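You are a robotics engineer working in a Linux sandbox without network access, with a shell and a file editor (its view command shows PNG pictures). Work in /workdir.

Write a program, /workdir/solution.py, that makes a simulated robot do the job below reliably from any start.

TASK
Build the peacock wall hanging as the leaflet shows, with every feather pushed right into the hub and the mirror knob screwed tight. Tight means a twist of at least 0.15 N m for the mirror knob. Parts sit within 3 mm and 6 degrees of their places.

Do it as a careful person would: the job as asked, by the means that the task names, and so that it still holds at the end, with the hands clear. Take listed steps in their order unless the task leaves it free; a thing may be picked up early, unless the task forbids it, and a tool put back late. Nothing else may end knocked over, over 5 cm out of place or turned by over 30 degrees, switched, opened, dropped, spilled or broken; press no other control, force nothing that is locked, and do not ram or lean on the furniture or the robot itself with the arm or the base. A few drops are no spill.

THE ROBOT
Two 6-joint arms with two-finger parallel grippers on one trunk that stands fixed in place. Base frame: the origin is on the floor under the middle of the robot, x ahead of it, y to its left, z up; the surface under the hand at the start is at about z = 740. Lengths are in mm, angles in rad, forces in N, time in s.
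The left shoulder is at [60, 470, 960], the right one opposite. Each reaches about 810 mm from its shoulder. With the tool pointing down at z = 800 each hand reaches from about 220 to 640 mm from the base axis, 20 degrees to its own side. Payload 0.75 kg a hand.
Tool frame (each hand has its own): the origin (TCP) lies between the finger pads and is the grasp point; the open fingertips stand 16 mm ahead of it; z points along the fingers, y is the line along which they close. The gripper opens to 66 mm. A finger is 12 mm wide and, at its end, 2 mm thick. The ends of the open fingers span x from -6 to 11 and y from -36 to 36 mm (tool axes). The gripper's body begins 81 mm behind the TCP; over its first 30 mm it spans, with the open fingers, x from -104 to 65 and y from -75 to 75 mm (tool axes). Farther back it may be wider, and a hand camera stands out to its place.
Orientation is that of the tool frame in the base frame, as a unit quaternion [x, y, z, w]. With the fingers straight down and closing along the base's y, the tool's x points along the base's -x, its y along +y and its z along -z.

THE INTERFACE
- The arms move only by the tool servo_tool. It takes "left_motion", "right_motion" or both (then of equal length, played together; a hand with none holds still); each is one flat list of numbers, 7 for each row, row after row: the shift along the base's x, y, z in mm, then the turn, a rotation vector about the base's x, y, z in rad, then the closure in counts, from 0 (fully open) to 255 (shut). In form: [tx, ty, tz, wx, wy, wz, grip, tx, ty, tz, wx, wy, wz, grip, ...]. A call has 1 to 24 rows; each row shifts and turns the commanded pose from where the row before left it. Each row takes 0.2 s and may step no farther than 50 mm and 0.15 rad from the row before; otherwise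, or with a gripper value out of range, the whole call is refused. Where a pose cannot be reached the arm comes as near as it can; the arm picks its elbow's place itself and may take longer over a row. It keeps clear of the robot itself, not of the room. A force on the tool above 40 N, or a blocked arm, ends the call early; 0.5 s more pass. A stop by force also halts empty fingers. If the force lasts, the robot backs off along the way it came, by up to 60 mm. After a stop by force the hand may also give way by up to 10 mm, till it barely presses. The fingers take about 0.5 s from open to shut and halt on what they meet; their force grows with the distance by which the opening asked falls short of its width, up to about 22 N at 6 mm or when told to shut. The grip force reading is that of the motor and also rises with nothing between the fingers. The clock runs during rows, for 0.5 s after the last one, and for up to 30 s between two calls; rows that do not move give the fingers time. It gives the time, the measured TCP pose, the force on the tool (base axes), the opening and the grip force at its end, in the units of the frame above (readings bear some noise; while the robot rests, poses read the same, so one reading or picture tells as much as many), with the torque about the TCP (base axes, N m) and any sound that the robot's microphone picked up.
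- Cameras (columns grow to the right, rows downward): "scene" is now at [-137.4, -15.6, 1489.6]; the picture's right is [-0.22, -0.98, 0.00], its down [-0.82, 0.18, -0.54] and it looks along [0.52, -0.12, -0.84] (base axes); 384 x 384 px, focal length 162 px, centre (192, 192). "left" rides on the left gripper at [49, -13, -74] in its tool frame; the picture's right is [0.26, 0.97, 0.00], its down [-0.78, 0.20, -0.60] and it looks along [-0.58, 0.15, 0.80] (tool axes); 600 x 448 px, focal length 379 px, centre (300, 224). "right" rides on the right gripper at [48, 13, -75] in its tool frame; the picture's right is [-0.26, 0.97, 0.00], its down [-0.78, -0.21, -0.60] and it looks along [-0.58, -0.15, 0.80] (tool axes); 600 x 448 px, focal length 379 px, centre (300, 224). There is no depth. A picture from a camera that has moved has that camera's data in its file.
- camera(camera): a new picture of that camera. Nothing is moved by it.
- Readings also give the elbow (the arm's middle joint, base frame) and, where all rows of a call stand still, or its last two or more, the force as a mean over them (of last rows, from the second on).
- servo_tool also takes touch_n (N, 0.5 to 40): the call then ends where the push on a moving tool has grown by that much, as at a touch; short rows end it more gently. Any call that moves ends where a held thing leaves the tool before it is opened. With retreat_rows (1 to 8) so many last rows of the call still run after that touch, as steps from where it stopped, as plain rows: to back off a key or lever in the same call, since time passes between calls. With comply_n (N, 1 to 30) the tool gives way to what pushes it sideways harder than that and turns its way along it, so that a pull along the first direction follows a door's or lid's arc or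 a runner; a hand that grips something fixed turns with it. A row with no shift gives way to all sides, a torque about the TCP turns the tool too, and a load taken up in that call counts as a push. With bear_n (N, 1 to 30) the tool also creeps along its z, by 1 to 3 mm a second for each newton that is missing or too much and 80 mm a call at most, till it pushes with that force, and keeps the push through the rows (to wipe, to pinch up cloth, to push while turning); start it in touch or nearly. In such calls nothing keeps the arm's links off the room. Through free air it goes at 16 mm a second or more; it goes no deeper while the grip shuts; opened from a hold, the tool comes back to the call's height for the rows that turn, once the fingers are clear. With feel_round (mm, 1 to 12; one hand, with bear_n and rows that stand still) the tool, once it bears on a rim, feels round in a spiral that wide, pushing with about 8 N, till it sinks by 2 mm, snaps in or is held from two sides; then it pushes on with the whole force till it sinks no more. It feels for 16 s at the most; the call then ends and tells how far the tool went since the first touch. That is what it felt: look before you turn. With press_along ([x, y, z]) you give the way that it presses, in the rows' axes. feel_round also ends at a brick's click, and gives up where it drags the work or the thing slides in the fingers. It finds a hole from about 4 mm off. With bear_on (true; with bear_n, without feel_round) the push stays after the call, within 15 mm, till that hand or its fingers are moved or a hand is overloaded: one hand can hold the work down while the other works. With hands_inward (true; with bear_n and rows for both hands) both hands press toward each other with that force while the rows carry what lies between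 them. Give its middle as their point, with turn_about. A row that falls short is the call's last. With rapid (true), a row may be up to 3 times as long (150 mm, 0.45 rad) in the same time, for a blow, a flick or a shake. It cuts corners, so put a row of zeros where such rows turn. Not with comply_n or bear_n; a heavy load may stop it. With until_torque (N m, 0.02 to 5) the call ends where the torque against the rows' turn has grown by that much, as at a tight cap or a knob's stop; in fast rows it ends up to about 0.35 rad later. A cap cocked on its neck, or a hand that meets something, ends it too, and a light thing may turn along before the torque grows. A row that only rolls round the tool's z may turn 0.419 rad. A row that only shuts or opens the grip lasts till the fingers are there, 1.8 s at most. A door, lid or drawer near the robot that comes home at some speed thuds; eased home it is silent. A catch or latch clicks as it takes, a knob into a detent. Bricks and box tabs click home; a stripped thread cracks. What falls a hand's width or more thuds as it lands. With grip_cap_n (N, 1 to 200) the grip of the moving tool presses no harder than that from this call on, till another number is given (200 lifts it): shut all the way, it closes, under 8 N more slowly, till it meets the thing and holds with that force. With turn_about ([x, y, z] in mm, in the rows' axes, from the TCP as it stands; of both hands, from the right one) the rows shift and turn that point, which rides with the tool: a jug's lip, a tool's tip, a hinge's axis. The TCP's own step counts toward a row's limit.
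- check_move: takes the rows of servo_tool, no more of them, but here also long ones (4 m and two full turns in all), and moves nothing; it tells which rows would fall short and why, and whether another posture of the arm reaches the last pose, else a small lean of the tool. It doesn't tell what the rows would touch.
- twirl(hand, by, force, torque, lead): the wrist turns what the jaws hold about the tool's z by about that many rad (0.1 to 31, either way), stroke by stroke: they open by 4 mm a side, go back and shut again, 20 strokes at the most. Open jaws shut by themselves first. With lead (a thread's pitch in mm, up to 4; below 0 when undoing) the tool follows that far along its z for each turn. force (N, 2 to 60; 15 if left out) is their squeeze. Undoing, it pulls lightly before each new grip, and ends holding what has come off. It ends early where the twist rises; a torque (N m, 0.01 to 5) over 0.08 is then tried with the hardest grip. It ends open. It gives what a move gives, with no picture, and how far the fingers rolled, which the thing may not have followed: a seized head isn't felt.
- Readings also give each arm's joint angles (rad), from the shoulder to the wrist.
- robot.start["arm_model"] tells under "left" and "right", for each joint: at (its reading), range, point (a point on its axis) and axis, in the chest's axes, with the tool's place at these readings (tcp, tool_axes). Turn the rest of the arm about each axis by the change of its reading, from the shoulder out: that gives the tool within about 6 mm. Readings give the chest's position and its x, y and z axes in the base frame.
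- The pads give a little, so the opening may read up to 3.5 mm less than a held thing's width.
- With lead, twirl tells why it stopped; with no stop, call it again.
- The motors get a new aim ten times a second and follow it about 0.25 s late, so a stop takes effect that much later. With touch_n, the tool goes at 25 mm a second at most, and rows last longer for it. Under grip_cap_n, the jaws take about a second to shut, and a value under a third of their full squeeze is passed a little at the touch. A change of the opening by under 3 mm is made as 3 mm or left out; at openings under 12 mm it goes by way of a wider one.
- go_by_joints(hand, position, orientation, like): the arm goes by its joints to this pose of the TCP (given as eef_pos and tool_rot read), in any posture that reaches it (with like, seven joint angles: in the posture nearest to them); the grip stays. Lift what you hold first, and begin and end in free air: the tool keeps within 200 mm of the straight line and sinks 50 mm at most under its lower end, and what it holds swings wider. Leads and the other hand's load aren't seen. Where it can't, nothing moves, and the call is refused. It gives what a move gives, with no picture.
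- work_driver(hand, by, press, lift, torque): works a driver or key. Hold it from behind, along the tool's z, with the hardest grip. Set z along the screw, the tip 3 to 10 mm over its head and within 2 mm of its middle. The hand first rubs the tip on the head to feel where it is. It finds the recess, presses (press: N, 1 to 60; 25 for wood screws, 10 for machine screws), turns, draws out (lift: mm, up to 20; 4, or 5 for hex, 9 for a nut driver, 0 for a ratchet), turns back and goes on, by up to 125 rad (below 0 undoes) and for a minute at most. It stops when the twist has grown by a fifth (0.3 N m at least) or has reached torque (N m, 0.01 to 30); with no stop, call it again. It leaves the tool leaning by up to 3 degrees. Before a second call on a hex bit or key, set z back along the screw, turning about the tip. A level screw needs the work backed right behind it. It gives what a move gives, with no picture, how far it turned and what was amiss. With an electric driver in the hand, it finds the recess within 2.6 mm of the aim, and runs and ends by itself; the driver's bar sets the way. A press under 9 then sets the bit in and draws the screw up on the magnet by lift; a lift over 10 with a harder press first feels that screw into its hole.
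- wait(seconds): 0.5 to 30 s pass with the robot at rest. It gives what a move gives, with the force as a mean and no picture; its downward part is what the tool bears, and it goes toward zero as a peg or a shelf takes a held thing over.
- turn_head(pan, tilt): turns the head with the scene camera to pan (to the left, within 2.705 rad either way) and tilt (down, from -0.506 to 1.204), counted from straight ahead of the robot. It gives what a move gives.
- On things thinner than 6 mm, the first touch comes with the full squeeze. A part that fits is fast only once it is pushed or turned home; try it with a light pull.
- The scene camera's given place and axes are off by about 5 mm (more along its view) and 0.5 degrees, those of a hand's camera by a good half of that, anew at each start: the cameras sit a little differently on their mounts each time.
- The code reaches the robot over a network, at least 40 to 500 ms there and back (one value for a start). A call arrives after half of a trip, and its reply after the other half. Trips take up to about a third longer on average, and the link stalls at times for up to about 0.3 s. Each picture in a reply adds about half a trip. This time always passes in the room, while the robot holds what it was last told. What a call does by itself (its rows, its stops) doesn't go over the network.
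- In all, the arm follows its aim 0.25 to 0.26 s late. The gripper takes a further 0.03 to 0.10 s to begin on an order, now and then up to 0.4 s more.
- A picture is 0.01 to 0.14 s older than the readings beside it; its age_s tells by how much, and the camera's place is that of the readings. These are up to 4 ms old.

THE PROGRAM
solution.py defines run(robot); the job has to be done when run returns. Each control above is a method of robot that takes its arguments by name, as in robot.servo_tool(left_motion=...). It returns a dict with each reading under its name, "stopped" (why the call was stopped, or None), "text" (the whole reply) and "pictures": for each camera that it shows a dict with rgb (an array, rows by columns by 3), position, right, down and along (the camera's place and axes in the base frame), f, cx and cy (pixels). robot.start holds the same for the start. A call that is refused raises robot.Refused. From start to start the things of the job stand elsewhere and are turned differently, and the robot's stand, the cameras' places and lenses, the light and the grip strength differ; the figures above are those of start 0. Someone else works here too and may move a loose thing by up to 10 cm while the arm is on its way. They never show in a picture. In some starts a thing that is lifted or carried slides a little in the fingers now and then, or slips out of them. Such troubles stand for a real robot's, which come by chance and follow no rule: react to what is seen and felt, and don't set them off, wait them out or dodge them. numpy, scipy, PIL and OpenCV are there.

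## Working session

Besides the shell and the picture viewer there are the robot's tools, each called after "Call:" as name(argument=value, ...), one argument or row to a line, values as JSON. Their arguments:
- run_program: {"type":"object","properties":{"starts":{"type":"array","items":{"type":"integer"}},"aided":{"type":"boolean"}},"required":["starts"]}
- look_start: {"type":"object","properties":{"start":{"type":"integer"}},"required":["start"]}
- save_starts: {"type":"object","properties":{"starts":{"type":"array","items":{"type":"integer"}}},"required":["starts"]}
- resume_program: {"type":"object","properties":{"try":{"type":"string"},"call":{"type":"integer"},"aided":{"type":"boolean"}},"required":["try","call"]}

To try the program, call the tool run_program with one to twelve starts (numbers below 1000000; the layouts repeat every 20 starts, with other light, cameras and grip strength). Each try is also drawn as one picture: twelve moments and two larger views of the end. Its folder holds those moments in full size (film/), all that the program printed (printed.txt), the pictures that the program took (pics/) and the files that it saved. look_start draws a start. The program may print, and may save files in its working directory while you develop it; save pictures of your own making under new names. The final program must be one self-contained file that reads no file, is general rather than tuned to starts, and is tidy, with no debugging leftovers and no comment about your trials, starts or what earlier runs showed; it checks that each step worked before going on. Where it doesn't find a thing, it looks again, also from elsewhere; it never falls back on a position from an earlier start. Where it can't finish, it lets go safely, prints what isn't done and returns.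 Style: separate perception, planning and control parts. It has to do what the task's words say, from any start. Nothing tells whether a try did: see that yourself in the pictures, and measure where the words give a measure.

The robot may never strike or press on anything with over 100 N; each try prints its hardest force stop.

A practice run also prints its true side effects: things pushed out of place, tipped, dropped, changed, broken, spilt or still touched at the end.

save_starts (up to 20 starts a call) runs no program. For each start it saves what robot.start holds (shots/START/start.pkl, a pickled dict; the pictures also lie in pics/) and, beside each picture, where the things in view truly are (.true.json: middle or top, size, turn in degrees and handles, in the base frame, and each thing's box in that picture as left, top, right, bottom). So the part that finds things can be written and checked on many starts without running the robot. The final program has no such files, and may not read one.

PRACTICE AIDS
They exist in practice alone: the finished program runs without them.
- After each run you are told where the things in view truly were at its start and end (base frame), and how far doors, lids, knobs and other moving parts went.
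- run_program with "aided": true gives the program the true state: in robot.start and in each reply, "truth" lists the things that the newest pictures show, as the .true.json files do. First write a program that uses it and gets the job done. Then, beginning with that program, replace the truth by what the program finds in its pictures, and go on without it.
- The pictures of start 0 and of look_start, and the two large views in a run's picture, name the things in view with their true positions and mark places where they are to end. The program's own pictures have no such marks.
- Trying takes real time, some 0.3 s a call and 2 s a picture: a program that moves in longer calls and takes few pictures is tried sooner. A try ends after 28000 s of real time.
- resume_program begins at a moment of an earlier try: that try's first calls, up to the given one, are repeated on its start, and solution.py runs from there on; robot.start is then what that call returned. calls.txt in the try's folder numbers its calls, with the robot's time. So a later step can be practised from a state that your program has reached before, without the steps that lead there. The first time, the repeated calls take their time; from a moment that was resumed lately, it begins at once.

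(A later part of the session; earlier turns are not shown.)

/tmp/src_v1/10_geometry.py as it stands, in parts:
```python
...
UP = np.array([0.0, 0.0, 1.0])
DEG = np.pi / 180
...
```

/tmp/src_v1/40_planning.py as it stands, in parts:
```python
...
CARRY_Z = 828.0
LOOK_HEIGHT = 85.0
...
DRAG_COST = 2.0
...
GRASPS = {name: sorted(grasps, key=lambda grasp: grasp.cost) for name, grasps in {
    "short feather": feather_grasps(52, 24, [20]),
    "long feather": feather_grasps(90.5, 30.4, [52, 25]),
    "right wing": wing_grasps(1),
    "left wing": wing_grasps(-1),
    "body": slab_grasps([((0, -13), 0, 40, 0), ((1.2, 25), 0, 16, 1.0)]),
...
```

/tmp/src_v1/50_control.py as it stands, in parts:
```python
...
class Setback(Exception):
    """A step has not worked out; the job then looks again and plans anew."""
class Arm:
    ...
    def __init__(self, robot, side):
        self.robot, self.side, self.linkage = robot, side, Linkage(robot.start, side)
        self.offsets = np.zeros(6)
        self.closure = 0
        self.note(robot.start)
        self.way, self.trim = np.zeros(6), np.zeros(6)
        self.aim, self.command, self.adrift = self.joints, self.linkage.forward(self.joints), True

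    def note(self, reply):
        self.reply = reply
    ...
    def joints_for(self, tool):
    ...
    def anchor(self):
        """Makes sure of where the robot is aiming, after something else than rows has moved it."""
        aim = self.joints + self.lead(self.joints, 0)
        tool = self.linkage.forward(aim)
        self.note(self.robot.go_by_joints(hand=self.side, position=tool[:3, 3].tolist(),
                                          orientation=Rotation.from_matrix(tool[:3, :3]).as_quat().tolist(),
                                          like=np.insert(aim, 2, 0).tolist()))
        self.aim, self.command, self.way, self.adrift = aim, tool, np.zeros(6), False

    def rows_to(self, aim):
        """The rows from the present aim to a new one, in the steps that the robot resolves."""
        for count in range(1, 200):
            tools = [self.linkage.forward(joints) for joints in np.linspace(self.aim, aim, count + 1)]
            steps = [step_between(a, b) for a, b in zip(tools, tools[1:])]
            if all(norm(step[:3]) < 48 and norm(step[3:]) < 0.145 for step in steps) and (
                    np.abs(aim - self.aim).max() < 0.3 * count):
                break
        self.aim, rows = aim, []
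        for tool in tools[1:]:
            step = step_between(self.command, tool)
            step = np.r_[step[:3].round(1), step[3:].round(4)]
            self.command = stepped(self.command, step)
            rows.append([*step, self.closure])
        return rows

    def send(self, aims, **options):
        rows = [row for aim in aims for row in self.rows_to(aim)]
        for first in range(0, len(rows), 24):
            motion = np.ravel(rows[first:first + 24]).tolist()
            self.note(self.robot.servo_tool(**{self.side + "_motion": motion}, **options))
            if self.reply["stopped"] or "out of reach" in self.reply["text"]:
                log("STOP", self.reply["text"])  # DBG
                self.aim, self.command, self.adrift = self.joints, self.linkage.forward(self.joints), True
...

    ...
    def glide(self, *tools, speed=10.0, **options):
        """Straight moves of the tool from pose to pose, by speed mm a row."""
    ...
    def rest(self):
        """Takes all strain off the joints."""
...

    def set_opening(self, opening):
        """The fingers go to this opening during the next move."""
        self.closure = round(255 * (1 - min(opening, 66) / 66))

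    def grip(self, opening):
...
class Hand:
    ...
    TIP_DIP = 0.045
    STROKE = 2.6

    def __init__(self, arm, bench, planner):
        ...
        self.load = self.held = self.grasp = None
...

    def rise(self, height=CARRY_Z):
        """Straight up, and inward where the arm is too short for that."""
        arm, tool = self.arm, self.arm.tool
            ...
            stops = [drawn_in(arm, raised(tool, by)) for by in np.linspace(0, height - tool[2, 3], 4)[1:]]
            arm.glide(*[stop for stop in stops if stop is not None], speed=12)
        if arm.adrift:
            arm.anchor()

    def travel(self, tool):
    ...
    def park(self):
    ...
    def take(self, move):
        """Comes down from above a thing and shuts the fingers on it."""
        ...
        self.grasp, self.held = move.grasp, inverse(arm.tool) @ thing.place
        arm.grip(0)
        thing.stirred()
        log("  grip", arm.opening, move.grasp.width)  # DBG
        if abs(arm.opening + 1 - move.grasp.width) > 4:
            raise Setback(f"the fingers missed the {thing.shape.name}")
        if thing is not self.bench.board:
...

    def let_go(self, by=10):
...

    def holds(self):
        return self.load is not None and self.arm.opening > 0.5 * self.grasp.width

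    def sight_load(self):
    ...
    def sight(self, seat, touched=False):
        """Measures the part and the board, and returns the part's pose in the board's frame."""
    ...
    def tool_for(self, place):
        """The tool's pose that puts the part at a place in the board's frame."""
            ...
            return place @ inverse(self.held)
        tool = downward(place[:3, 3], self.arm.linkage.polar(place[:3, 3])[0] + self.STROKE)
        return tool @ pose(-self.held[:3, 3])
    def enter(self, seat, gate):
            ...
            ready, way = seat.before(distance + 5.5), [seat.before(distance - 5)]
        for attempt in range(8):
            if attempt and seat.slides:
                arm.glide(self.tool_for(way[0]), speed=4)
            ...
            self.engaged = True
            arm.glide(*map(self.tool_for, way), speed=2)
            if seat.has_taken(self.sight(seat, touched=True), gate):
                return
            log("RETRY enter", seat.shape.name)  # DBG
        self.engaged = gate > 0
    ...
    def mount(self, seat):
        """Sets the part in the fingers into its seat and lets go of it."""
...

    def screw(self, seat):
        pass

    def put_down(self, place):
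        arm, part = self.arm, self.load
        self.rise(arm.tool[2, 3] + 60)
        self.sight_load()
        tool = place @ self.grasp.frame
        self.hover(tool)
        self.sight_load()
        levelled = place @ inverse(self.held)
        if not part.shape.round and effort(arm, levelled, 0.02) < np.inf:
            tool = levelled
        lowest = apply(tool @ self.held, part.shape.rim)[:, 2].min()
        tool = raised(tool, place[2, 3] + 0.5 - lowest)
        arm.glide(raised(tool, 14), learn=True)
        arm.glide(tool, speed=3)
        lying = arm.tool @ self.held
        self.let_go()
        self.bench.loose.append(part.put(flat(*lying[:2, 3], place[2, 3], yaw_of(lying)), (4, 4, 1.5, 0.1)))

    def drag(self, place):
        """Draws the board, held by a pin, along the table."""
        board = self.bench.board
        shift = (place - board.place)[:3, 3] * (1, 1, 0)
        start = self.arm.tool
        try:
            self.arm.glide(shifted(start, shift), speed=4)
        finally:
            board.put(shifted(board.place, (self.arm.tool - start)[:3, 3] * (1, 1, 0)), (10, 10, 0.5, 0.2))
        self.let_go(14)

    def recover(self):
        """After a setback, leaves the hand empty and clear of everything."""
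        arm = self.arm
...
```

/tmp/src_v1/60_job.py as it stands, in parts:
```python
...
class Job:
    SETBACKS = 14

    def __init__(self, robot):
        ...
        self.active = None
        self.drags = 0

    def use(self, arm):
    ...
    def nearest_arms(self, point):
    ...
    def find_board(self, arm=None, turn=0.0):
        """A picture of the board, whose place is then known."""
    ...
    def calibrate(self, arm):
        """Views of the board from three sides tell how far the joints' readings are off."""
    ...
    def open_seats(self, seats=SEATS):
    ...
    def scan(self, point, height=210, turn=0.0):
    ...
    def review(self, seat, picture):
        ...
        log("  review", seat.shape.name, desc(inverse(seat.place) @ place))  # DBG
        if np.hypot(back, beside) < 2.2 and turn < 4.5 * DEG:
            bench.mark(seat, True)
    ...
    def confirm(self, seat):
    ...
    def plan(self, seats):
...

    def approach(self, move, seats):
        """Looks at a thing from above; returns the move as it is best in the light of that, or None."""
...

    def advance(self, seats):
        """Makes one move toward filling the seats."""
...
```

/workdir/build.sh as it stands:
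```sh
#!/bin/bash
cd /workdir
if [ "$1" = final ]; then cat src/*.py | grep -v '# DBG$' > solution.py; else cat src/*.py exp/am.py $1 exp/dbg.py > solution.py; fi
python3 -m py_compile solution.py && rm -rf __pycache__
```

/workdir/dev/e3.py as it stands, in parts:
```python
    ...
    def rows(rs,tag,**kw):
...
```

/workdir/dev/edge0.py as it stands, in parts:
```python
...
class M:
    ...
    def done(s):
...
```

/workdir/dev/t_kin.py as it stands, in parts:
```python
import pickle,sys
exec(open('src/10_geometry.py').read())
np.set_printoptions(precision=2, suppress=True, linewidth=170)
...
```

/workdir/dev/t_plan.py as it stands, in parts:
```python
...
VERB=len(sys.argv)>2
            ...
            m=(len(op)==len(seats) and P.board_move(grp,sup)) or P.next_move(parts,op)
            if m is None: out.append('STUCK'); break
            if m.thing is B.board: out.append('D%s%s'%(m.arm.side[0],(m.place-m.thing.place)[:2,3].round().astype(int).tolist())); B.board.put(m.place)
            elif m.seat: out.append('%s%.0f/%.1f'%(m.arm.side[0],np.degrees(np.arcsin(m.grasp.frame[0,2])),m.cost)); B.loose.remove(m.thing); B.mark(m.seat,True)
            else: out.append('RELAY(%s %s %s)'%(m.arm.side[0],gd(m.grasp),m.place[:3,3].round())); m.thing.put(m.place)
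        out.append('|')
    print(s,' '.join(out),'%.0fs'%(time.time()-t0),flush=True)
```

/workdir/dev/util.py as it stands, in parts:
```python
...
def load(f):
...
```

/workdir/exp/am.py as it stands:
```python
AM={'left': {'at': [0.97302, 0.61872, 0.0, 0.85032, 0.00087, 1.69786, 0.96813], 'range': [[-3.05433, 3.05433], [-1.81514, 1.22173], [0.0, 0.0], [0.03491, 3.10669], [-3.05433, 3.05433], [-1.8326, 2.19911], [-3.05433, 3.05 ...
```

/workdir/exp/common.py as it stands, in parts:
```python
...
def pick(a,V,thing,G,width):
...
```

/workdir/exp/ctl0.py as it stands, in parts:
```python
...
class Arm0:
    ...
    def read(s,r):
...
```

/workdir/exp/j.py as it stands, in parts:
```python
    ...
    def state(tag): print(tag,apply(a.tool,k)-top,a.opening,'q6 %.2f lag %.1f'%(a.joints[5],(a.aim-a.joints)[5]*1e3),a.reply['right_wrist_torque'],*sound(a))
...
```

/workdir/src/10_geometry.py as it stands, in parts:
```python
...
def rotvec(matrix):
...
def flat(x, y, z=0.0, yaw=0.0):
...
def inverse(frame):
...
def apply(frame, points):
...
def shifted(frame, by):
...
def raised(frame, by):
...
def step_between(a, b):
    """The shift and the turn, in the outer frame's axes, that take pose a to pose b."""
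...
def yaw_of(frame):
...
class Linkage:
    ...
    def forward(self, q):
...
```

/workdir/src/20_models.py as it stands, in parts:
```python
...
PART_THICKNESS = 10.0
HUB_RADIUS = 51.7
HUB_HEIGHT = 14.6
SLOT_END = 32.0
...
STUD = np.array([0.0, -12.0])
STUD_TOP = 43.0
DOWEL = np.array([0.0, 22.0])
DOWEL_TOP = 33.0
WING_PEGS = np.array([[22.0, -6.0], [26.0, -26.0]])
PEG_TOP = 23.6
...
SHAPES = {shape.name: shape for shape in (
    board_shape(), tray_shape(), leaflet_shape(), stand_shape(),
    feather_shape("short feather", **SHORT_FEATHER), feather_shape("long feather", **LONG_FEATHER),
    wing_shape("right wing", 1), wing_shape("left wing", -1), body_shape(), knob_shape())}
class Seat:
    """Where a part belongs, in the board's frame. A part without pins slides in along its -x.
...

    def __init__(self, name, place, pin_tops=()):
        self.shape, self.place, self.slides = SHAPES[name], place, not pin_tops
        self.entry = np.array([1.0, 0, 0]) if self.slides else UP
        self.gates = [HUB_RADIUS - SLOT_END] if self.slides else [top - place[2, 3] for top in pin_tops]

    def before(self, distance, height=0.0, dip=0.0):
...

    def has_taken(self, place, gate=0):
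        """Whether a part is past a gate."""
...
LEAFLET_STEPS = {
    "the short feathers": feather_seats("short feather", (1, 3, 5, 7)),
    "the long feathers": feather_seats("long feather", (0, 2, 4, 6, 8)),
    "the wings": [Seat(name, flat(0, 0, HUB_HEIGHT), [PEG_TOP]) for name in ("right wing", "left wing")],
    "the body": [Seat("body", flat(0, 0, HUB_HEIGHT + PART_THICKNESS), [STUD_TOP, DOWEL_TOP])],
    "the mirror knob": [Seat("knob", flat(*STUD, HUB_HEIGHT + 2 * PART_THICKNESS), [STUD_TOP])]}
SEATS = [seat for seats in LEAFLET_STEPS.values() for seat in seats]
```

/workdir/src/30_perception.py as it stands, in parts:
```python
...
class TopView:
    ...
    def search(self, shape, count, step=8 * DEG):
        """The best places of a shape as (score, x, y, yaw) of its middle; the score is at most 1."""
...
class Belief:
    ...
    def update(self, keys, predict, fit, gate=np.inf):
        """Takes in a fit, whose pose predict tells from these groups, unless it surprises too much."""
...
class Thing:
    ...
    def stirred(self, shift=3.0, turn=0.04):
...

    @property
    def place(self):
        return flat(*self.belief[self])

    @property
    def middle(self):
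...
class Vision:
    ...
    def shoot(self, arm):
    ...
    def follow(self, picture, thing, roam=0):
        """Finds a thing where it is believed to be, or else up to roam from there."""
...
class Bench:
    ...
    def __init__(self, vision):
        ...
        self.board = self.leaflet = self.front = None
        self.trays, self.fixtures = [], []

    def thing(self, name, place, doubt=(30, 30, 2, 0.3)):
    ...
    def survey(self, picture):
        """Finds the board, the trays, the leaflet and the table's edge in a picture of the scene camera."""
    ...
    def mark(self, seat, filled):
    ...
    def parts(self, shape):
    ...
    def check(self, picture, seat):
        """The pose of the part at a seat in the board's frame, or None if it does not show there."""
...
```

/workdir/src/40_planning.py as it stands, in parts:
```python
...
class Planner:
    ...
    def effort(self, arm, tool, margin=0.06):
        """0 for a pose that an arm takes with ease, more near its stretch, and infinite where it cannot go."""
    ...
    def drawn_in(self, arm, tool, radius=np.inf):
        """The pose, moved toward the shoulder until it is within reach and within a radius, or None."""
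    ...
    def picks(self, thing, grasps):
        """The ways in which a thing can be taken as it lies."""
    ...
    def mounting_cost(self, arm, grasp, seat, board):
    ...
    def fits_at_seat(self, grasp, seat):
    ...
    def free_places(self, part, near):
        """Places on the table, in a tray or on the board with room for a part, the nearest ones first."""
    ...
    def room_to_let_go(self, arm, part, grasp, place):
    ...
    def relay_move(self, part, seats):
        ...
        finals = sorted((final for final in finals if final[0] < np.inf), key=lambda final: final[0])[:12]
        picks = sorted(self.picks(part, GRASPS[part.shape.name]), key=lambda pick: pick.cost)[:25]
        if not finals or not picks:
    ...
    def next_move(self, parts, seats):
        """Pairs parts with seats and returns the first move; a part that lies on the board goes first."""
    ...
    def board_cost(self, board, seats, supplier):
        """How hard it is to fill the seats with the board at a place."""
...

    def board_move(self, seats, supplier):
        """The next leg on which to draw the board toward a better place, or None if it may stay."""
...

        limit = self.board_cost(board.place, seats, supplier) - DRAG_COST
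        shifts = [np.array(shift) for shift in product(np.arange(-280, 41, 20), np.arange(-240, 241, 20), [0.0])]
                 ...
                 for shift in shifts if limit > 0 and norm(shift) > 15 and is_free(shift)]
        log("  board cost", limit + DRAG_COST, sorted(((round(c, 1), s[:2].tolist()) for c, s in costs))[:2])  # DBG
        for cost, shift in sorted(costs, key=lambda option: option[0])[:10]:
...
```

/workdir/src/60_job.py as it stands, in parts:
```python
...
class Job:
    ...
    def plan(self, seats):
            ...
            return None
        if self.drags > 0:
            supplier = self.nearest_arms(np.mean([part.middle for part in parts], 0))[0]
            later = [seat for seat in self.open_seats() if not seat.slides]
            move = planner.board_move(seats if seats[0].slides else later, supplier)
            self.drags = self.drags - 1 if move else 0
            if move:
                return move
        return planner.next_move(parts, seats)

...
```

```bash
cd /workdir && python3 - <<'EOF'
import re
def sub(path, a, b, n=1):
    s = open(path).read()
    assert s.count(a) >= 1, (path, a)
    if n == 1: assert s.count(a) == 1, (path, a, s.count(a))
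    open(path, 'w').write(s.replace(a, b))
C = 'src/50_control.py'
s = open(C).read()
s = re.sub(r'(?<![\w.])effort\(', 'self.planner.effort(', s)
s = re.sub(r'(?<![\w.])drawn_in\(', 'self.planner.drawn_in(', s)
open(C, 'w').write(s)
sub(C, """    @property
    def tool(self):
        \"\"\"Where the tool truly is.\"\"\"
""", """    def call(self, control, **arguments):
        try:
            self.note(control(**arguments))
        except self.robot.Refused as refusal:
            self.drift()
            raise Setback(f"a move was refused: {refusal}") from refusal

    def drift(self):
        \"\"\"After a move that ended early, the robot aims at about where the arm stands.\"\"\"
        self.aim, self.command, self.adrift = self.joints, self.linkage.forward(self.joints), True

    @property
    def tool(self):
        \"\"\"Where the tool truly is.\"\"\"
""")
sub(C, """        self.aim, self.command, self.adrift = self.joints, self.linkage.forward(self.joints), True

    def note(""", """        self.drift()

    def note(""")
sub(C, """        self.note(self.robot.go_by_joints(hand=self.side, position=tool[:3, 3].tolist(),
                                          orientation=Rotation.from_matrix(tool[:3, :3]).as_quat().tolist(),
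                                          like=np.insert(aim, 2, 0).tolist()))
""", """        self.call(self.robot.go_by_joints, hand=self.side, position=tool[:3, 3].tolist(),
                  orientation=Rotation.from_matrix(tool[:3, :3]).as_quat().tolist(), like=np.insert(aim, 2, 0).tolist())
""")
sub(C, """    def send(self, aims, **options):
""", """    def send(self, aims):
""")
sub(C, """            motion = np.ravel(rows[first:first + 24]).tolist()
            self.note(self.robot.servo_tool(**{self.side + "_motion": motion}, **options))
""", """            self.call(self.robot.servo_tool, **{self.side + "_motion": np.ravel(rows[first:first + 24]).tolist()})
""")
sub(C, """                self.aim, self.command, self.adrift = self.joints, self.linkage.forward(self.joints), True
                raise Setback(self.reply""", """                self.drift()
                raise Setback(self.reply""")
sub(C, """    def set_opening(self, opening):
        \"\"\"The fingers go to this opening during the next move.\"\"\"
        self.closure = round(255 * (1 - min(opening, 66) / 66))
""", """    def roll(self, by):
        \"\"\"Turns only the last joint, clockwise as seen from behind; returns the twist in N m that it then keeps up.\"\"\"
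        aim = self.aim + np.eye(6)[5] * self.linkage.sense * by
        self.send([aim, aim])
        return (aim - self.joints)[5] * self.linkage.sense * self.STIFFNESS[5] / 1000

    def set_opening(self, opening):
        \"\"\"The fingers go to this opening during the next move.\"\"\"
        self.asked = np.clip(opening, 0, 66)
""")
sub(C, "        self.closure = 0\n", "        self.asked = 66\n")
sub(C, "rows.append([*step, self.closure])", "rows.append([*step, round(255 * (1 - self.asked / 66))])")
sub(C, """    STROKE = 2.6
""", """    SQUEEZE = 6.5
    KNOB_PRESS = 8.0
    KNOB_TWIST = 0.35
""")
sub(C, "self.STROKE", "STROKE")
sub(C, """            arm.glide(*[stop for stop in stops if stop is not None], speed=12)
""", """            if stops[0] is not None:
                arm.glide(*[stop for stop in stops if stop is not None], speed=12)
""")
sub(C, """        arm.glide(self.planner.drawn_in(arm, shifted(raised(before, 40), before[:3, 0] * (8, 8, 0))), learn=True)
""", """        arm.glide(self.within_reach(shifted(raised(before, 40), before[:3, 0] * (8, 8, 0))), learn=True)
""")
sub(C, """        above = self.planner.drawn_in(self.arm, raised(tool, max(LOOK_HEIGHT, CARRY_Z - tool[2, 3])))
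        if above is None:
            raise Setback("a pose is out of reach")
        self.travel(above)
""", """        self.travel(self.within_reach(raised(tool, max(LOOK_HEIGHT, CARRY_Z - tool[2, 3]))))
""")
sub(C, """    def rise(self, height=CARRY_Z):
""", """    def within_reach(self, tool):
        nearer = self.planner.drawn_in(self.arm, tool)
        if nearer is None:
            raise Setback("a pose is out of reach")
        return nearer

    def rise(self, height=CARRY_Z):
""")
sub(C, "        arm.grip(0)\n", "        arm.grip(move.grasp.width - self.SQUEEZE)\n")
sub(C, "        if abs(arm.opening + 1 - move.grasp.width) > 4:\n", "        if not self.pinches() or arm.opening > move.grasp.width + 3:\n")
sub(C, """    def holds(self):
        return self.load is not None and self.arm.opening > 0.5 * self.grasp.width
""", """    def pinches(self):
        return self.arm.opening > self.arm.asked + 1.5

    def holds(self):
        return self.load is not None and self.pinches()
""")
sub(C, """        for attempt in range(8):
            if attempt and seat.slides:""", """        bias = np.zeros(3)
        for attempt in range(8):
            if attempt and seat.slides:""")
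sub(C, """            arm.glide(*map(self.tool_for, way), speed=2)
            if seat.has_taken(self.sight(seat, touched=True), gate):
                return
""", """            arm.glide(*(self.tool_for(shifted(place, -bias)) for place in way), speed=2)
            place = self.sight(seat, touched=True)
            if seat.has_taken(place, gate):
                return
            bias = np.clip(bias + 0.6 * seat.aside(place, gate), -4, 4)
""")
sub(C, """            above = self.planner.drawn_in(self.arm, self.tool_for(seat.before(seat.gates[0] + 12, 0)))
            self.travel(self.planner.drawn_in(self.arm, raised(above, max(12, CARRY_Z + 5 - above[2, 3]))))
""", """            above = self.tool_for(seat.before(seat.gates[0] + 12))
            self.travel(self.within_reach(raised(above, max(12, CARRY_Z + 5 - above[2, 3]))))
""")
sub(C, """    def screw(self, seat):
        pass
""", '''    def screw(self, seat):
        """Turns the knob down until it resists, bearing on it so that the board does not turn along."""
        arm, twists = self.arm, []
        for _ in range(12):
            arm.follow([arm.joints], force=-UP * self.KNOB_PRESS)
            while arm.joints[5] * arm.linkage.sense < STROKE - 0.3:
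                twists.append(arm.roll(0.43))
                log("    roll %.2f twist %.3f" % (arm.joints[5], twists[-1]), 100 * np.array(arm.reply[arm.side + "_wrist_torque"]), arm.reply[arm.side + "_ft_force"], arm.opening, desc(arm.tool), *sounds(arm))  # DBG
                if twists[-1] > self.KNOB_TWIST + min(np.median(twists), 0.2):
                    self.bench.tight = True
                    return
            self.take_anew(seat)
        raise Setback("the knob does not get tight")

    def take_anew(self, seat):
        """Lets go of the knob on the stud, rolls the wrist back and grips it again."""
        arm, board = self.arm, self.bench.board
        self.grasp = GRASPS["knob"][0]
        self.held = inverse(self.grasp.frame)
        arm.rest()
        arm.grip(self.grasp.width + 16)
        arm.follow([arm.joints_for(raised(arm.tool, 6)), arm.joints_for(self.tool_for(seat.before(18)))])
        picture = self.vision.shoot(arm)
        board.stirred()
        before = board.place  # DBG
        if not self.vision.follow(picture, board, roam=60):
            raise Setback("the board does not show")
        place = self.bench.check(picture, seat)
        log("  knob", place is not None and desc(inverse(seat.place) @ place), "board moved", st(step_between(before, board.place)))  # DBG
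        arm.glide(self.tool_for(seat.before(1)), speed=3)
        arm.grip(self.grasp.width - self.SQUEEZE)
        if not self.pinches():
            raise Setback("the knob is not on the stud")
''')
s = open(C).read()
s = s[:s.index("    def recover(self):")] + '''    def set_aside(self):
        """Puts the part in the fingers down on the nearest free place."""
        self.rise()
        self.grasp = copy(self.grasp)
        self.grasp.final = False
        for place in self.planner.free_places(self.load, self.arm.tool[:3, 3]):
            if self.planner.room_to_let_go(self.arm, self.load, self.grasp, place):
                return self.put_down(place)

    def recover(self):
        """After a setback, leaves the hand empty and clear of everything."""
        for _ in range(3):
            try:
                if self.load is not None:
                    self.bench.last_seen[self.load.shape] = self.arm.tool[:3, 3]
                if self.holds() and not self.engaged:
                    self.set_aside()
                if self.pinches():
                    self.let_go()
                self.load, self.engaged = None, False
                return self.rise()
            except Setback as setback:
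                print("Setback:", setback)
'''
open(C, 'w').write(s)

M = 'src/20_models.py'
sub(M, '''    def has_taken(self, place, gate=0):''', '''    def aside(self, place, gate):
        """The level miss, in the board's axes, of the stem's tip or of the holes."""
        point = np.r_[self.pins[gate], 0] if self.pins else np.zeros(3)
        shift = (apply(place, point) - apply(self.place, point)) * (1, 1, 0)
        way = self.place[:3, :3] @ self.entry
        return shift - (shift @ way) * way

    def has_taken(self, place, gate=0):''')
sub(M, '''    def __init__(self, name, place, pin_tops=()):
        self.shape, self.place, self.slides = SHAPES[name], place, not pin_tops
        self.entry = np.array([1.0, 0, 0]) if self.slides else UP
        self.gates = [HUB_RADIUS - SLOT_END] if self.slides else [top - place[2, 3] for top in pin_tops]
''', '''    def __init__(self, name, place, pins=(), pin_tops=()):
        self.shape, self.place, self.pins, self.slides = SHAPES[name], place, pins, not pins
        self.entry = np.array([1.0, 0, 0]) if self.slides else UP
        self.gates = [HUB_RADIUS - SLOT_END] if self.slides else [top - place[2, 3] for top in pin_tops]
''')
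sub(M, '''[Seat(name, flat(0, 0, HUB_HEIGHT), [PEG_TOP]) for name in ("right wing", "left wing")],''',
 '''[Seat(name, flat(0, 0, HUB_HEIGHT), [WING_PEGS.mean(0) * (side, 1)], [PEG_TOP])
                  for name, side in (("right wing", 1), ("left wing", -1))],''')
sub(M, "[STUD_TOP, DOWEL_TOP])],", "[STUD, DOWEL], [STUD_TOP, DOWEL_TOP])],")
sub(M, "2 * PART_THICKNESS), [STUD_TOP])]}", "2 * PART_THICKNESS), [(0, 0)], [STUD_TOP])]}")
sub('src/30_perception.py', "        self.trays, self.fixtures = [], []\n", "        self.trays, self.fixtures, self.tight = [], [], False\n")

J = 'src/60_job.py'
sub(J, "        if np.hypot(back, beside) < 2.2 and turn < 4.5 * DEG:", "        if np.hypot(back, beside) < 2.2 and turn < 4.5 * DEG and (bench.tight or not seat.shape.round):")
s = open(J).read()
s = s[:s.index("    def advance(self, seats):")] + '''    def carry_out(self, move):
        hand = self.active
        hand.take(move)
        if move.thing is self.bench.board:
            hand.drag(move.place)
            hand.arm.grip(66)
            if not self.vision.follow(self.vision.shoot(hand.arm), move.thing, roam=60):
                self.find_board()
            log("  dragged", desc(move.thing.place))  # DBG
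        elif move.seat is None:
            hand.put_down(move.place)
        else:
            hand.mount(move.seat)
            self.confirm(move.seat)

    def advance(self, seats):
        """Makes one move toward filling the seats."""
        move = self.plan(seats)
        if move is None:
            self.drags = 3
            self.search(seats)
            self.find_board()
            move = self.plan(seats)
        if move is None:
            raise Setback("no part for the next seat is in reach")
        log("MOVE", move.arm.side, move.thing.shape.name, desc(move.thing.place), gd(move.grasp), "cost %.1f" % move.cost, "seat %d" % SEATS.index(move.seat) if move.seat else desc(move.place))  # DBG
        try:
            if self.approach(move):
                self.carry_out(move)
            else:
                self.planner.failures[move.thing, move.arm, move.grasp] += 0.3
                log("RETRY approach")  # DBG
        except Setback as setback:
            print("Setback:", setback)
            self.planner.failures[move.thing, move.arm, move.grasp] += 1.5
            self.take_stock(move)

    def take_stock(self, move):
        """After a move has failed, empties the hand and finds out what has become of the thing."""
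        hand = self.active
        at_seat, lost, spot = hand.engaged, hand.load is not None and not hand.holds(), hand.arm.tool[:3, 3]
        hand.recover()
        if at_seat:
            self.confirm(move.seat)
        if move.seat not in self.bench.filled and (at_seat or lost):
            self.scan(spot, 170)

    def fill(self, seats):
        """Carries out one step of the leaflet; tells whether it is done."""
        self.drags = 6
        for _ in range(16 + 6 * len(seats)):
            if not self.open_seats(seats) or self.setbacks > self.SETBACKS:
                break
            try:
                self.advance(self.open_seats(seats))
            except Setback as setback:
                print("Setback:", setback)
                self.setbacks += 1
                self.active.recover()
        return not self.open_seats(seats)

    def prepare(self):
        self.survey()
        for arm, tray in zip(self.hands, self.bench.trays):
            self.calibrate(arm)
            for x in (-75, 75):
                self.scan(apply(tray.place, (x, 0, 0)))
        self.search(SEATS)

    def build(self):
        for title, seats in LEAFLET_STEPS.items():
            if not self.fill(seats):
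                break
        self.find_board()
        self.active.park()


def run(robot):
    job = Job(robot)
    job.prepare()
    job.build()
'''
s = s.replace("def approach(self, move, seats):", "def approach(self, move):").replace("SETBACKS = 14", "SETBACKS = 4").replace("        self.drags = 0\n", "        self.drags = self.setbacks = 0\n")
open(J, 'w').write(s)
EOF
cat > exp/dbg.py <<'EOF'


import pickle, io, zlib, base64, time as _time
np.set_printoptions(precision=1, suppress=True, linewidth=190)
_LOG = []
_CALLS = [0, 0]
def log(*a):
    _LOG.append("%4d/%03d " % tuple(_CALLS) + " ".join(str(x) for x in a))
_print = print
def print(*a):
    log("PRINT", *a)
def desc(T): return '[%.1f %.1f %.1f | %.1f %.1f %.1f]' % (*T[:3, 3], *(rotvec(T) / DEG))
def st(v): return '[%.1f %.1f %.1f | %.1f %.1f %.1f]' % (*v[:3], *(v[3:] / DEG))
def gd(g): return 'w%.0f lean(%.0f %.0f)' % (g.width, *np.degrees(np.arcsin(g.frame[:2, 2])))
def sounds(a): return [l for l in a.reply['text'].split('\n') if any(w in l for w in ('sound', 'click', 'thud', 'heard', 'microphone', 'crack'))]
class _Spy:
    def __init__(self, robot): self.r = robot; self.start = robot.start; self.Refused = robot.Refused; self.truth = None
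    def __getattr__(self, name):
        def call(**k):
            reply = getattr(self.r, name)(**k); _CALLS[0] += 1
            if name == "camera": _CALLS[1] += 1
            if reply.get("truth") and name == "camera": _TRUTH[_CALLS[1]] = reply["truth"]
            return reply
        return call
_TRUTH = {}
def _names(robot):
    d = {"robot": robot}
    d.update({"c:" + k: v for k, v in globals().items() if isinstance(v, type) and v.__module__ == Job.__module__})
    d.update({"s:" + k: v for k, v in SHAPES.items()})
    d.update({"t:%d" % i: v for i, v in enumerate(SEATS)})
    d.update({"g:%s:%d" % (k, i): g for k, v in GRASPS.items() for i, g in enumerate(v)})
    return d
def _dump(job):
    ids = {id(v): k for k, v in _names(job.robot).items()}
    class P(pickle.Pickler):
        def persistent_id(self, o):
            if isinstance(o, Shape) and id(o) not in ids: return "s:board"
            if isinstance(o, np.ndarray) and o.ndim == 3: return "none"
            return ids.get(id(o))
    f = io.BytesIO(); P(f).dump((job, _CALLS)); open("state_%d.bin" % _CALLS[0], "wb").write(base64.b64encode(zlib.compress(f.getvalue())))
def _load(text, robot):
    names = _names(robot)
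    class U(pickle.Unpickler):
        def persistent_load(self, k): return names.get(k)
    job, calls = U(io.BytesIO(zlib.decompress(base64.b64decode(text)))).load()
    _CALLS[0] = calls[0]
    if job.bench.filled: job.bench.mark(job.bench.filled[-1], True)
    return job
_advance = Job.advance
def _adv(self, seats):
    _dump(self); _advance(self, seats)
Job.advance = _adv
_run = run
def run(robot):
    robot.start.setdefault('arm_model', AM)
    t0, c0 = _time.time(), _time.process_time()
    try:
        if "STATE" in globals():
            job = _load(STATE, _Spy(robot))
            globals().get("resumed", Job.build)(job)
        else:
            _run(_Spy(robot))
    except Exception:
        import traceback; log("PRINT CRASH", traceback.format_exc()[-900:])
    open("log.txt", "w").write("\n".join(_LOG) + "\n")
    pickle.dump(_TRUTH, open("truth.pkl", "wb"))
    from collections import Counter
    _print("\n".join(l[:150] if "CRASH" not in l else l for l in _LOG if "PRINT" in l)[-1200:])
    _print(dict(Counter(l.split("RETRY ")[1] for l in _LOG if "RETRY" in l)), "moves", sum("MOVE" in l for l in _LOG), _CALLS, "real %.0f cpu %.0f" % (_time.time() - t0, _time.process_time() - c0))
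EOF
cat > resume.sh <<'EOF'
#!/bin/bash
# resume.sh RUN CALL [exp file]
cd /workdir
echo "STATE = '$(cat runs/$1/state_$2.bin)'" > /tmp/state.py
./build.sh "/tmp/state.py $3"
EOF
chmod +x resume.sh; ./build.sh && timeout 560 python3 dev/t_plan.py "range(20)" 2>&1 | cut -c1-330 | sed 's/RELAY([^)]*)/RELAY/g; s/[lr]-\?[0-9]*\/[01]\.[0-9]/./g'
```

```text
0 Dr[-60, 0] . . . . | Dr[20, 40] . . . RELAY . STUCK | . . | . | . | 8s
1 . . . RELAY . | Dr[-20, 40] Dl[-20, 40] . . l20/3.1 l20/3.1 RELAY . | Dl[-10, -30] . . | . | . | 8s
2 Dl[-20, -40] Dl[-20, -40] . . RELAY . RELAY . | Dl[5, 45] Dl[10, 50] Dl[0, 40] . . . . . | Dl[-20, -40] . . | . | . | 5s
3 Dl[-33, -33] Dr[-30, -30] Dr[-40, -20] . . . . | Dr[0, 47] . . . . RELAY r20/3.6 | . . | . | . | 7s
4 Dr[-40, 20] . . . RELAY . | . . . RELAY . STUCK | . . | . | . | 8s
5 Dl[-40, -40] Dl[-40, -40] . . r20/3.1 r20/3.2 | Dl[0, 40] . . . . . | . . | . | . | 3s
6 Dl[-50, -10] Dl[-40, -20] . . RELAY . RELAY . | . . . . RELAY . | RELAY . RELAY . | RELAY(r w40 t0 c0.0 [
7 Dl[-40, -30] Dr[-40, -40] . . . . | Dr[-13, 53] Dl[-7, 40] Dl[-10, 40] Dl[0, 40] . . . . RELAY . | Dl[-7, -47] Dl[-10, -40] Dr[0, -60] . r0/2.2 | . | . | 8s
8 Dl[-30, -10] Dl[-20, -20] . . . RELAY . | Dl[0, 40] . . . l20/3.1 l20/3.1 | Dl[0, -60] . . | . | RELAY . | 4s
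9 Dl[-20, 0] . . . . | Dl[-7, 47] Dl[0, 50] . . . . l20/3.1 | Dl[-7, -40] Dl[-10, -30] Dl[0, -40] . . | . | . | 5s
10 Dl[-40, -20] . . . . | Dl[-20, 40] . . . l20/3.3 RELAY . | Dl[0, -60] . . | . | . | 7s
11 Dl[-47, -7] Dl[-40, -10] Dl[-30, -10] . . . RELAY . | Dl[-10, 40] Dl[-20, 40] . . . . . | . . | . | . | 4s
12 Dl[-50, -30] Dr[-30, -10] . . . . | Dr[-40, 0] . RELAY . RELAY . RELAY . RELAY r20/3.2 | . . | . | NOPART | 4s
13 . . . . | RELAY . RELAY . RELAY . RELAY . RELAY . | . . | . | . | 4s
14 . . . RELAY r20/3.1 | Dr[-10, 30] Dr[0, 40] . . . . . | . . | . | . | 3s
15 Dl[-40, -20] Dl[-40, -20] Dl[-40, -20] . . . RELAY . | Dl[-10, 40] Dl[0, 60] . . . . RELAY . | Dl[0, -60] . . | . | . | 4s
16 Dl[-40, -20] Dl[-40, -20] Dl[-40, -20] . . . RELAY . | Dl[0, 60] . . . . RELAY . | Dl[0, -50] Dl[0, -60] . RELAY . | . | NOPART | 7s
17 Dl[-40, -20] Dl[-40, -20] . . r20/3.2 RELAY . | Dl[0, 60] . . . . l-0/2.1 | Dl[0, -60] . . | . | . | 3s
18 Dl[-60, 0] Dl[-60, 0] . . . RELAY . | Dl[0, 40] . . . l20/3.1 RELAY . | . . | . | . | 3s
19 Dr[-33, -27] Dr[-40, -20] Dr[-40, -20] . . . . | Dr[0, 40] Dr[0, 40] . . . . RELAY r20/3.1 | . r0/2.8 | . | NOPART | 4s
```

```bash
cd /workdir && python3 - <<'EOF'
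s=open('dev/t_plan.py').read()
s=s.replace("""            if m is None: out.append('STUCK'); break""","""            if m is None:
                m=P.board_move(grp,sup)
            if m is None:
                out.append('STUCK')
                print('board',B.board.place[:3,3].round(),round(yaw_of(B.board.place)/DEG),'leaflet',B.leaflet.place[:3,3].round(),round(yaw_of(B.leaflet.place)/DEG),'front',B.front,[SEATS.index(x) for x in op],[(p.middle.round(),round(yaw_of(p.place)/DEG),len(P.picks(p,GRASPS[p.shape.name]))) for p in parts],P.board_cost(B.board.place,op,sup))
                break""")
open('dev/t_plan.py','w').write(s)
EOF
python3 dev/t_plan.py "[0,4]" v 2>&1 | cut -c1-330; python3 dev/lay.py 2>&1 | cut -c1-200 | head -24
```

```text
survey 0.7387726902961731 410.0 -75.0 10.0 [(np.float32(0.7153321), '[375.0 245.0 740.0 | 0.0 0.0 0.0]'), (np.float32(0.9545765), '[405.0 -350.0 740.0 | 0.0 0.0 0.0]'), (np.float32(0.80402863), '[590.0 0.0 740.0 | 0.0 0.0 0.0]')] 215.0
  board cost 12.317817342288492 [(0.3, [-60.0, 0.0]), (0.3, [-60.0, 20.0])]
  board cost 0.0 []
  board cost 13.094101764556335 [(np.float64(7.4), [20.0, 40.0]), (np.float64(7.5), [20.0, 60.0])]
  board cost 7.145858351080452 [(np.float64(7.2), [0.0, 20.0]), (np.float64(7.8), [20.0, 0.0])]
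  board cost 7.145858351080452 [(np.float64(4.5), [-20.0, -40.0]), (np.float64(5.3), [-20.0, -20.0])]
  board cost 0.0 []
  board cost 0.0 []
  board cost 0.0 []
0 Dr[-60, 0] r0/0.0 r0/0.0 r0/0.0 r-0/0.5 | Dr[20, 40] l0/0.0 l0/0.0 l0/0.0 RELAY(l w30 t21 c3.3 [ 490. -113.  750.]) r10/1.3 Dr[-20, -40] RELAY(l w7 t20 c3.3 [363.  60. 740.]) r0/0.2 | r0/0.0 r0/0.0 | r-0/0.0 | r0/0.0 | 9s
survey 0.7353231906890869 440.0 -30.0 334.99999999999994 [(np.float32(0.82411915), '[455.0 300.0 740.0 | 0.0 0.0 8.0]'), (np.float32(0.8429725), '[430.0 -370.0 740.0 | 0.0 0.0 -4.0]'), (np.float32(0.79043376), '[650.0 -40.0 740.0 | 0.0 0.0 0.0]')] 220.0
  board cost 14.506453016542121 [(np.float64(5.7), [-40.0, 20.0]), (np.float64(7.8), [-40.0, 40.0])]
  board cost 5.4336683034300215 [(np.float64(7.6), [0.0, 20.0]), (np.float64(9.8), [20.0, 20.0])]
  board cost 11.467615869317951 [(np.float64(9.6), [0.0, -40.0]), (np.float64(9.9), [0.0, -60.0])]
  board cost 7.258313922792362 [(np.float64(5.4), [0.0, -60.0]), (np.float64(5.6), [0.0, -40.0])]
board [369. -53. 750.] -25 leaflet [650. -40. 740.] 0 front 260.0 [5] [(array([561., 310., 755.]), -81, 211)] 7.258313922792362
  board cost 0.0 []
  board cost 0.0 []
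  board cost 0.0 []
4 Dr[-40, 20] r0/0.0 r10/1.1 r10/1.1 RELAY(r w24 t0 c0.0 [306. -28. 750.]) l0/0.2 | l0/0.0 l0/0.0 l0/0.0 RELAY(l w30 t10 c0.4 [ 290. -203.  740.]) r0/0.2 STUCK | r0/0.0 r0/0.0 | r0/0.0 | r0/0.0 | 9s
{'name': 'peacock board', 'centre': [408.0, -76.0, 766.0], 'size': [296.0, 206.0, 53.0], 'yaw': 9.0, 'tilt': 0, 'foot_top_z': [740.0, 793.0], 'box': [162, 159, 208, 202]}
```

```bash
cd /workdir && python3 - <<'EOF'
s=open('dev/t_plan.py').read()
s=s.replace("""                break
""","""                if VERB: exec(open('/tmp/dbg1.py').read())
                break
""",1)
open('dev/t_plan.py','w').write(s)
open('/tmp/dbg1.py','w').write('''
part=parts[0]; seat=op[0]; board=B.board.place
finals = sorted([(g.cost + P.mounting_cost(a, g, seat, board), a.side, gd(g)) for a in arms for g in GRASPS[part.shape.name] if g.final and P.fits_at_seat(g, seat)])[:8]
print(finals); print([(round(m.cost,1),m.arm.side,gd(m.grasp)) for m in sorted(P.picks(part,GRASPS[part.shape.name]),key=lambda m:m.cost)[:25]])
print(len(list(P.free_places(part,part.middle))), [p.middle.round().tolist() for p in B.loose])
''')
EOF
python3 dev/t_plan.py "[4]" v 2>&1 | cut -c1-700 | tail -9 | head -5
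```

```text
  board cost 7.258313922792362 [(np.float64(5.4), [0.0, -60.0]), (np.float64(5.6), [0.0, -40.0])]
board [369. -53. 750.] -25 leaflet [650. -40. 740.] 0 front 260.0 [5] [(array([561., 310., 755.]), -81, 211)] 7.258313922792362
[(np.float64(3.258313922792362), 'right', 'w30 t20 c1.8'), (np.float64(3.7375297048235474), 'right', 'w30 t20 c2.3'), (inf, 'left', 'w30 t0 c0.0'), (inf, 'left', 'w30 t0 c0.5'), (np.float64(inf), 'left', 'w30 t0 c0.5'), (np.float64(inf), 'left', 'w30 t10 c0.4'), (inf, 'left', 'w30 t10 c0.4'), (np.float64(inf), 'left', 'w30 t10 c0.9')]
[(0.0, 'left', 'w30 t0 c0.0'), (0.4, 'left', 'w30 t10 c0.4'), (0.4, 'left', 'w30 t10 c0.4'), (0.4, 'left', 'w30 t10 c0.4'), (0.5, 'left', 'w30 t0 c0.5'), (0.5, 'left', 'w30 t0 c0.5'), (0.5, 'left', 'w30 t0 c0.5'), (0.9, 'left', 'w30 t10 c0.9'), (0.9, 'left', 'w30 t10 c0.9'), (0.9, 'left', 'w30 t10 c0.9'), (0.9, 'left', 'w30 t10 c0.9'), (0.9, 'left', 'w30 t10 c0.9'), (0.9, 'left', 'w30 t10 c0.9'), (0.9, 'left', 'w30 t10 c0.9'), (1.0, 'left', 'w30 t6 c1.0'), (1.0, 'left', 'w30 t6 c1.0'), (1.0, 'left', 'w30 t6 c1.0'), (1.4, 'left', 'w30 t12 c1.4'), (1.4, 'left', 'w30 t12 c1.4'), (1.4, 'left', 'w30 t12 c1.4'), (1.4, 'left', 'w30 t12 c1.4'), (1.4, 'left', 'w30 t12 c1.4'), (1.5, 'left', 'w30 t6 c1
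1219 [[561.0, 310.0, 755.0], [423.0, -291.0, 755.0], [519.0, -308.0, 755.0], [490.0, -437.0, 755.0], [388.0, -427.0, 759.0]]
```

```bash
cd /workdir && cat > dev/ed.py <<'EOF'
import re
G,M,P,L,C,J = ['src/%s.py' % n for n in ('10_geometry','20_models','30_perception','40_planning','50_control','60_job')]
def sub(path, a, b, n=1):
    s = open(path).read()
    assert s.count(a) >= 1, (path, a)
    if n == 1: assert s.count(a) == 1, (path, a, s.count(a))
    open(path, 'w').write(s.replace(a, b))
def between(path, a, b, new):
    s = open(path).read(); i = s.index(a); j = s.index(b, i + 1) if b else len(s)
    open(path, 'w').write(s[:i] + new + s[j:])
EOF
python3 - <<'EOF'
exec(open('dev/ed.py').read())
sub(L, "key=lambda pick: pick.cost)[:25]", "key=lambda pick: pick.cost)[:120]")
sub(L, "def board_move(self, seats, supplier):", "def board_move(self, seats, supplier, gain=DRAG_COST):")
sub(L, "seats, supplier) - DRAG_COST", "seats, supplier) - gain")
sub(L, "limit + DRAG_COST,", "limit + gain,")
between(J, "        if self.drags > 0:", "    def approach(", '''        supplier = self.nearest_arms(np.mean([part.middle for part in parts], 0))[0]
        served = seats if seats[0].slides else [seat for seat in self.open_seats() if not seat.slides]
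        move = planner.board_move(served, supplier) if self.drags else None
        self.drags = self.drags - 1 if move else 0
        return move or planner.next_move(parts, seats) or planner.board_move(seats, supplier, gain=0.0)

''')
s=open('dev/t_plan.py').read()
s=s.replace("m=P.board_move(grp,sup)\n","m=P.board_move(op,sup,0.0)\n")
open('dev/t_plan.py','w').write(s)
EOF
./build.sh; python3 dev/t_plan.py "[0,4]" 2>&1 | cut -c1-330
```

```text
0 Dr[-60, 0] r0/0.0 r0/0.0 r0/0.0 r-0/0.5 | Dr[20, 40] l0/0.0 l0/0.0 l0/0.0 RELAY(l w30 t21 c3.3 [ 490. -113.  750.]) r10/1.3 Dr[-20, -40] RELAY(l w7 t20 c3.3 [363.  60. 740.]) r0/0.2 | r0/0.0 r0/0.0 | r-0/0.0 | r0/0.0 | 9s
4 Dr[-40, 20] r0/0.0 r10/1.1 r10/1.1 RELAY(r w24 t0 c0.0 [306. -28. 750.]) l0/0.2 | l0/0.0 l0/0.0 l0/0.0 RELAY(l w30 t10 c0.4 [ 290. -203.  740.]) r0/0.2 RELAY(l w30 t20 c2.3 [ 290. -203.  740.]) r20/3.3 | r0/0.0 r0/0.0 | r0/0.0 | r0/0.0 | 9s
```

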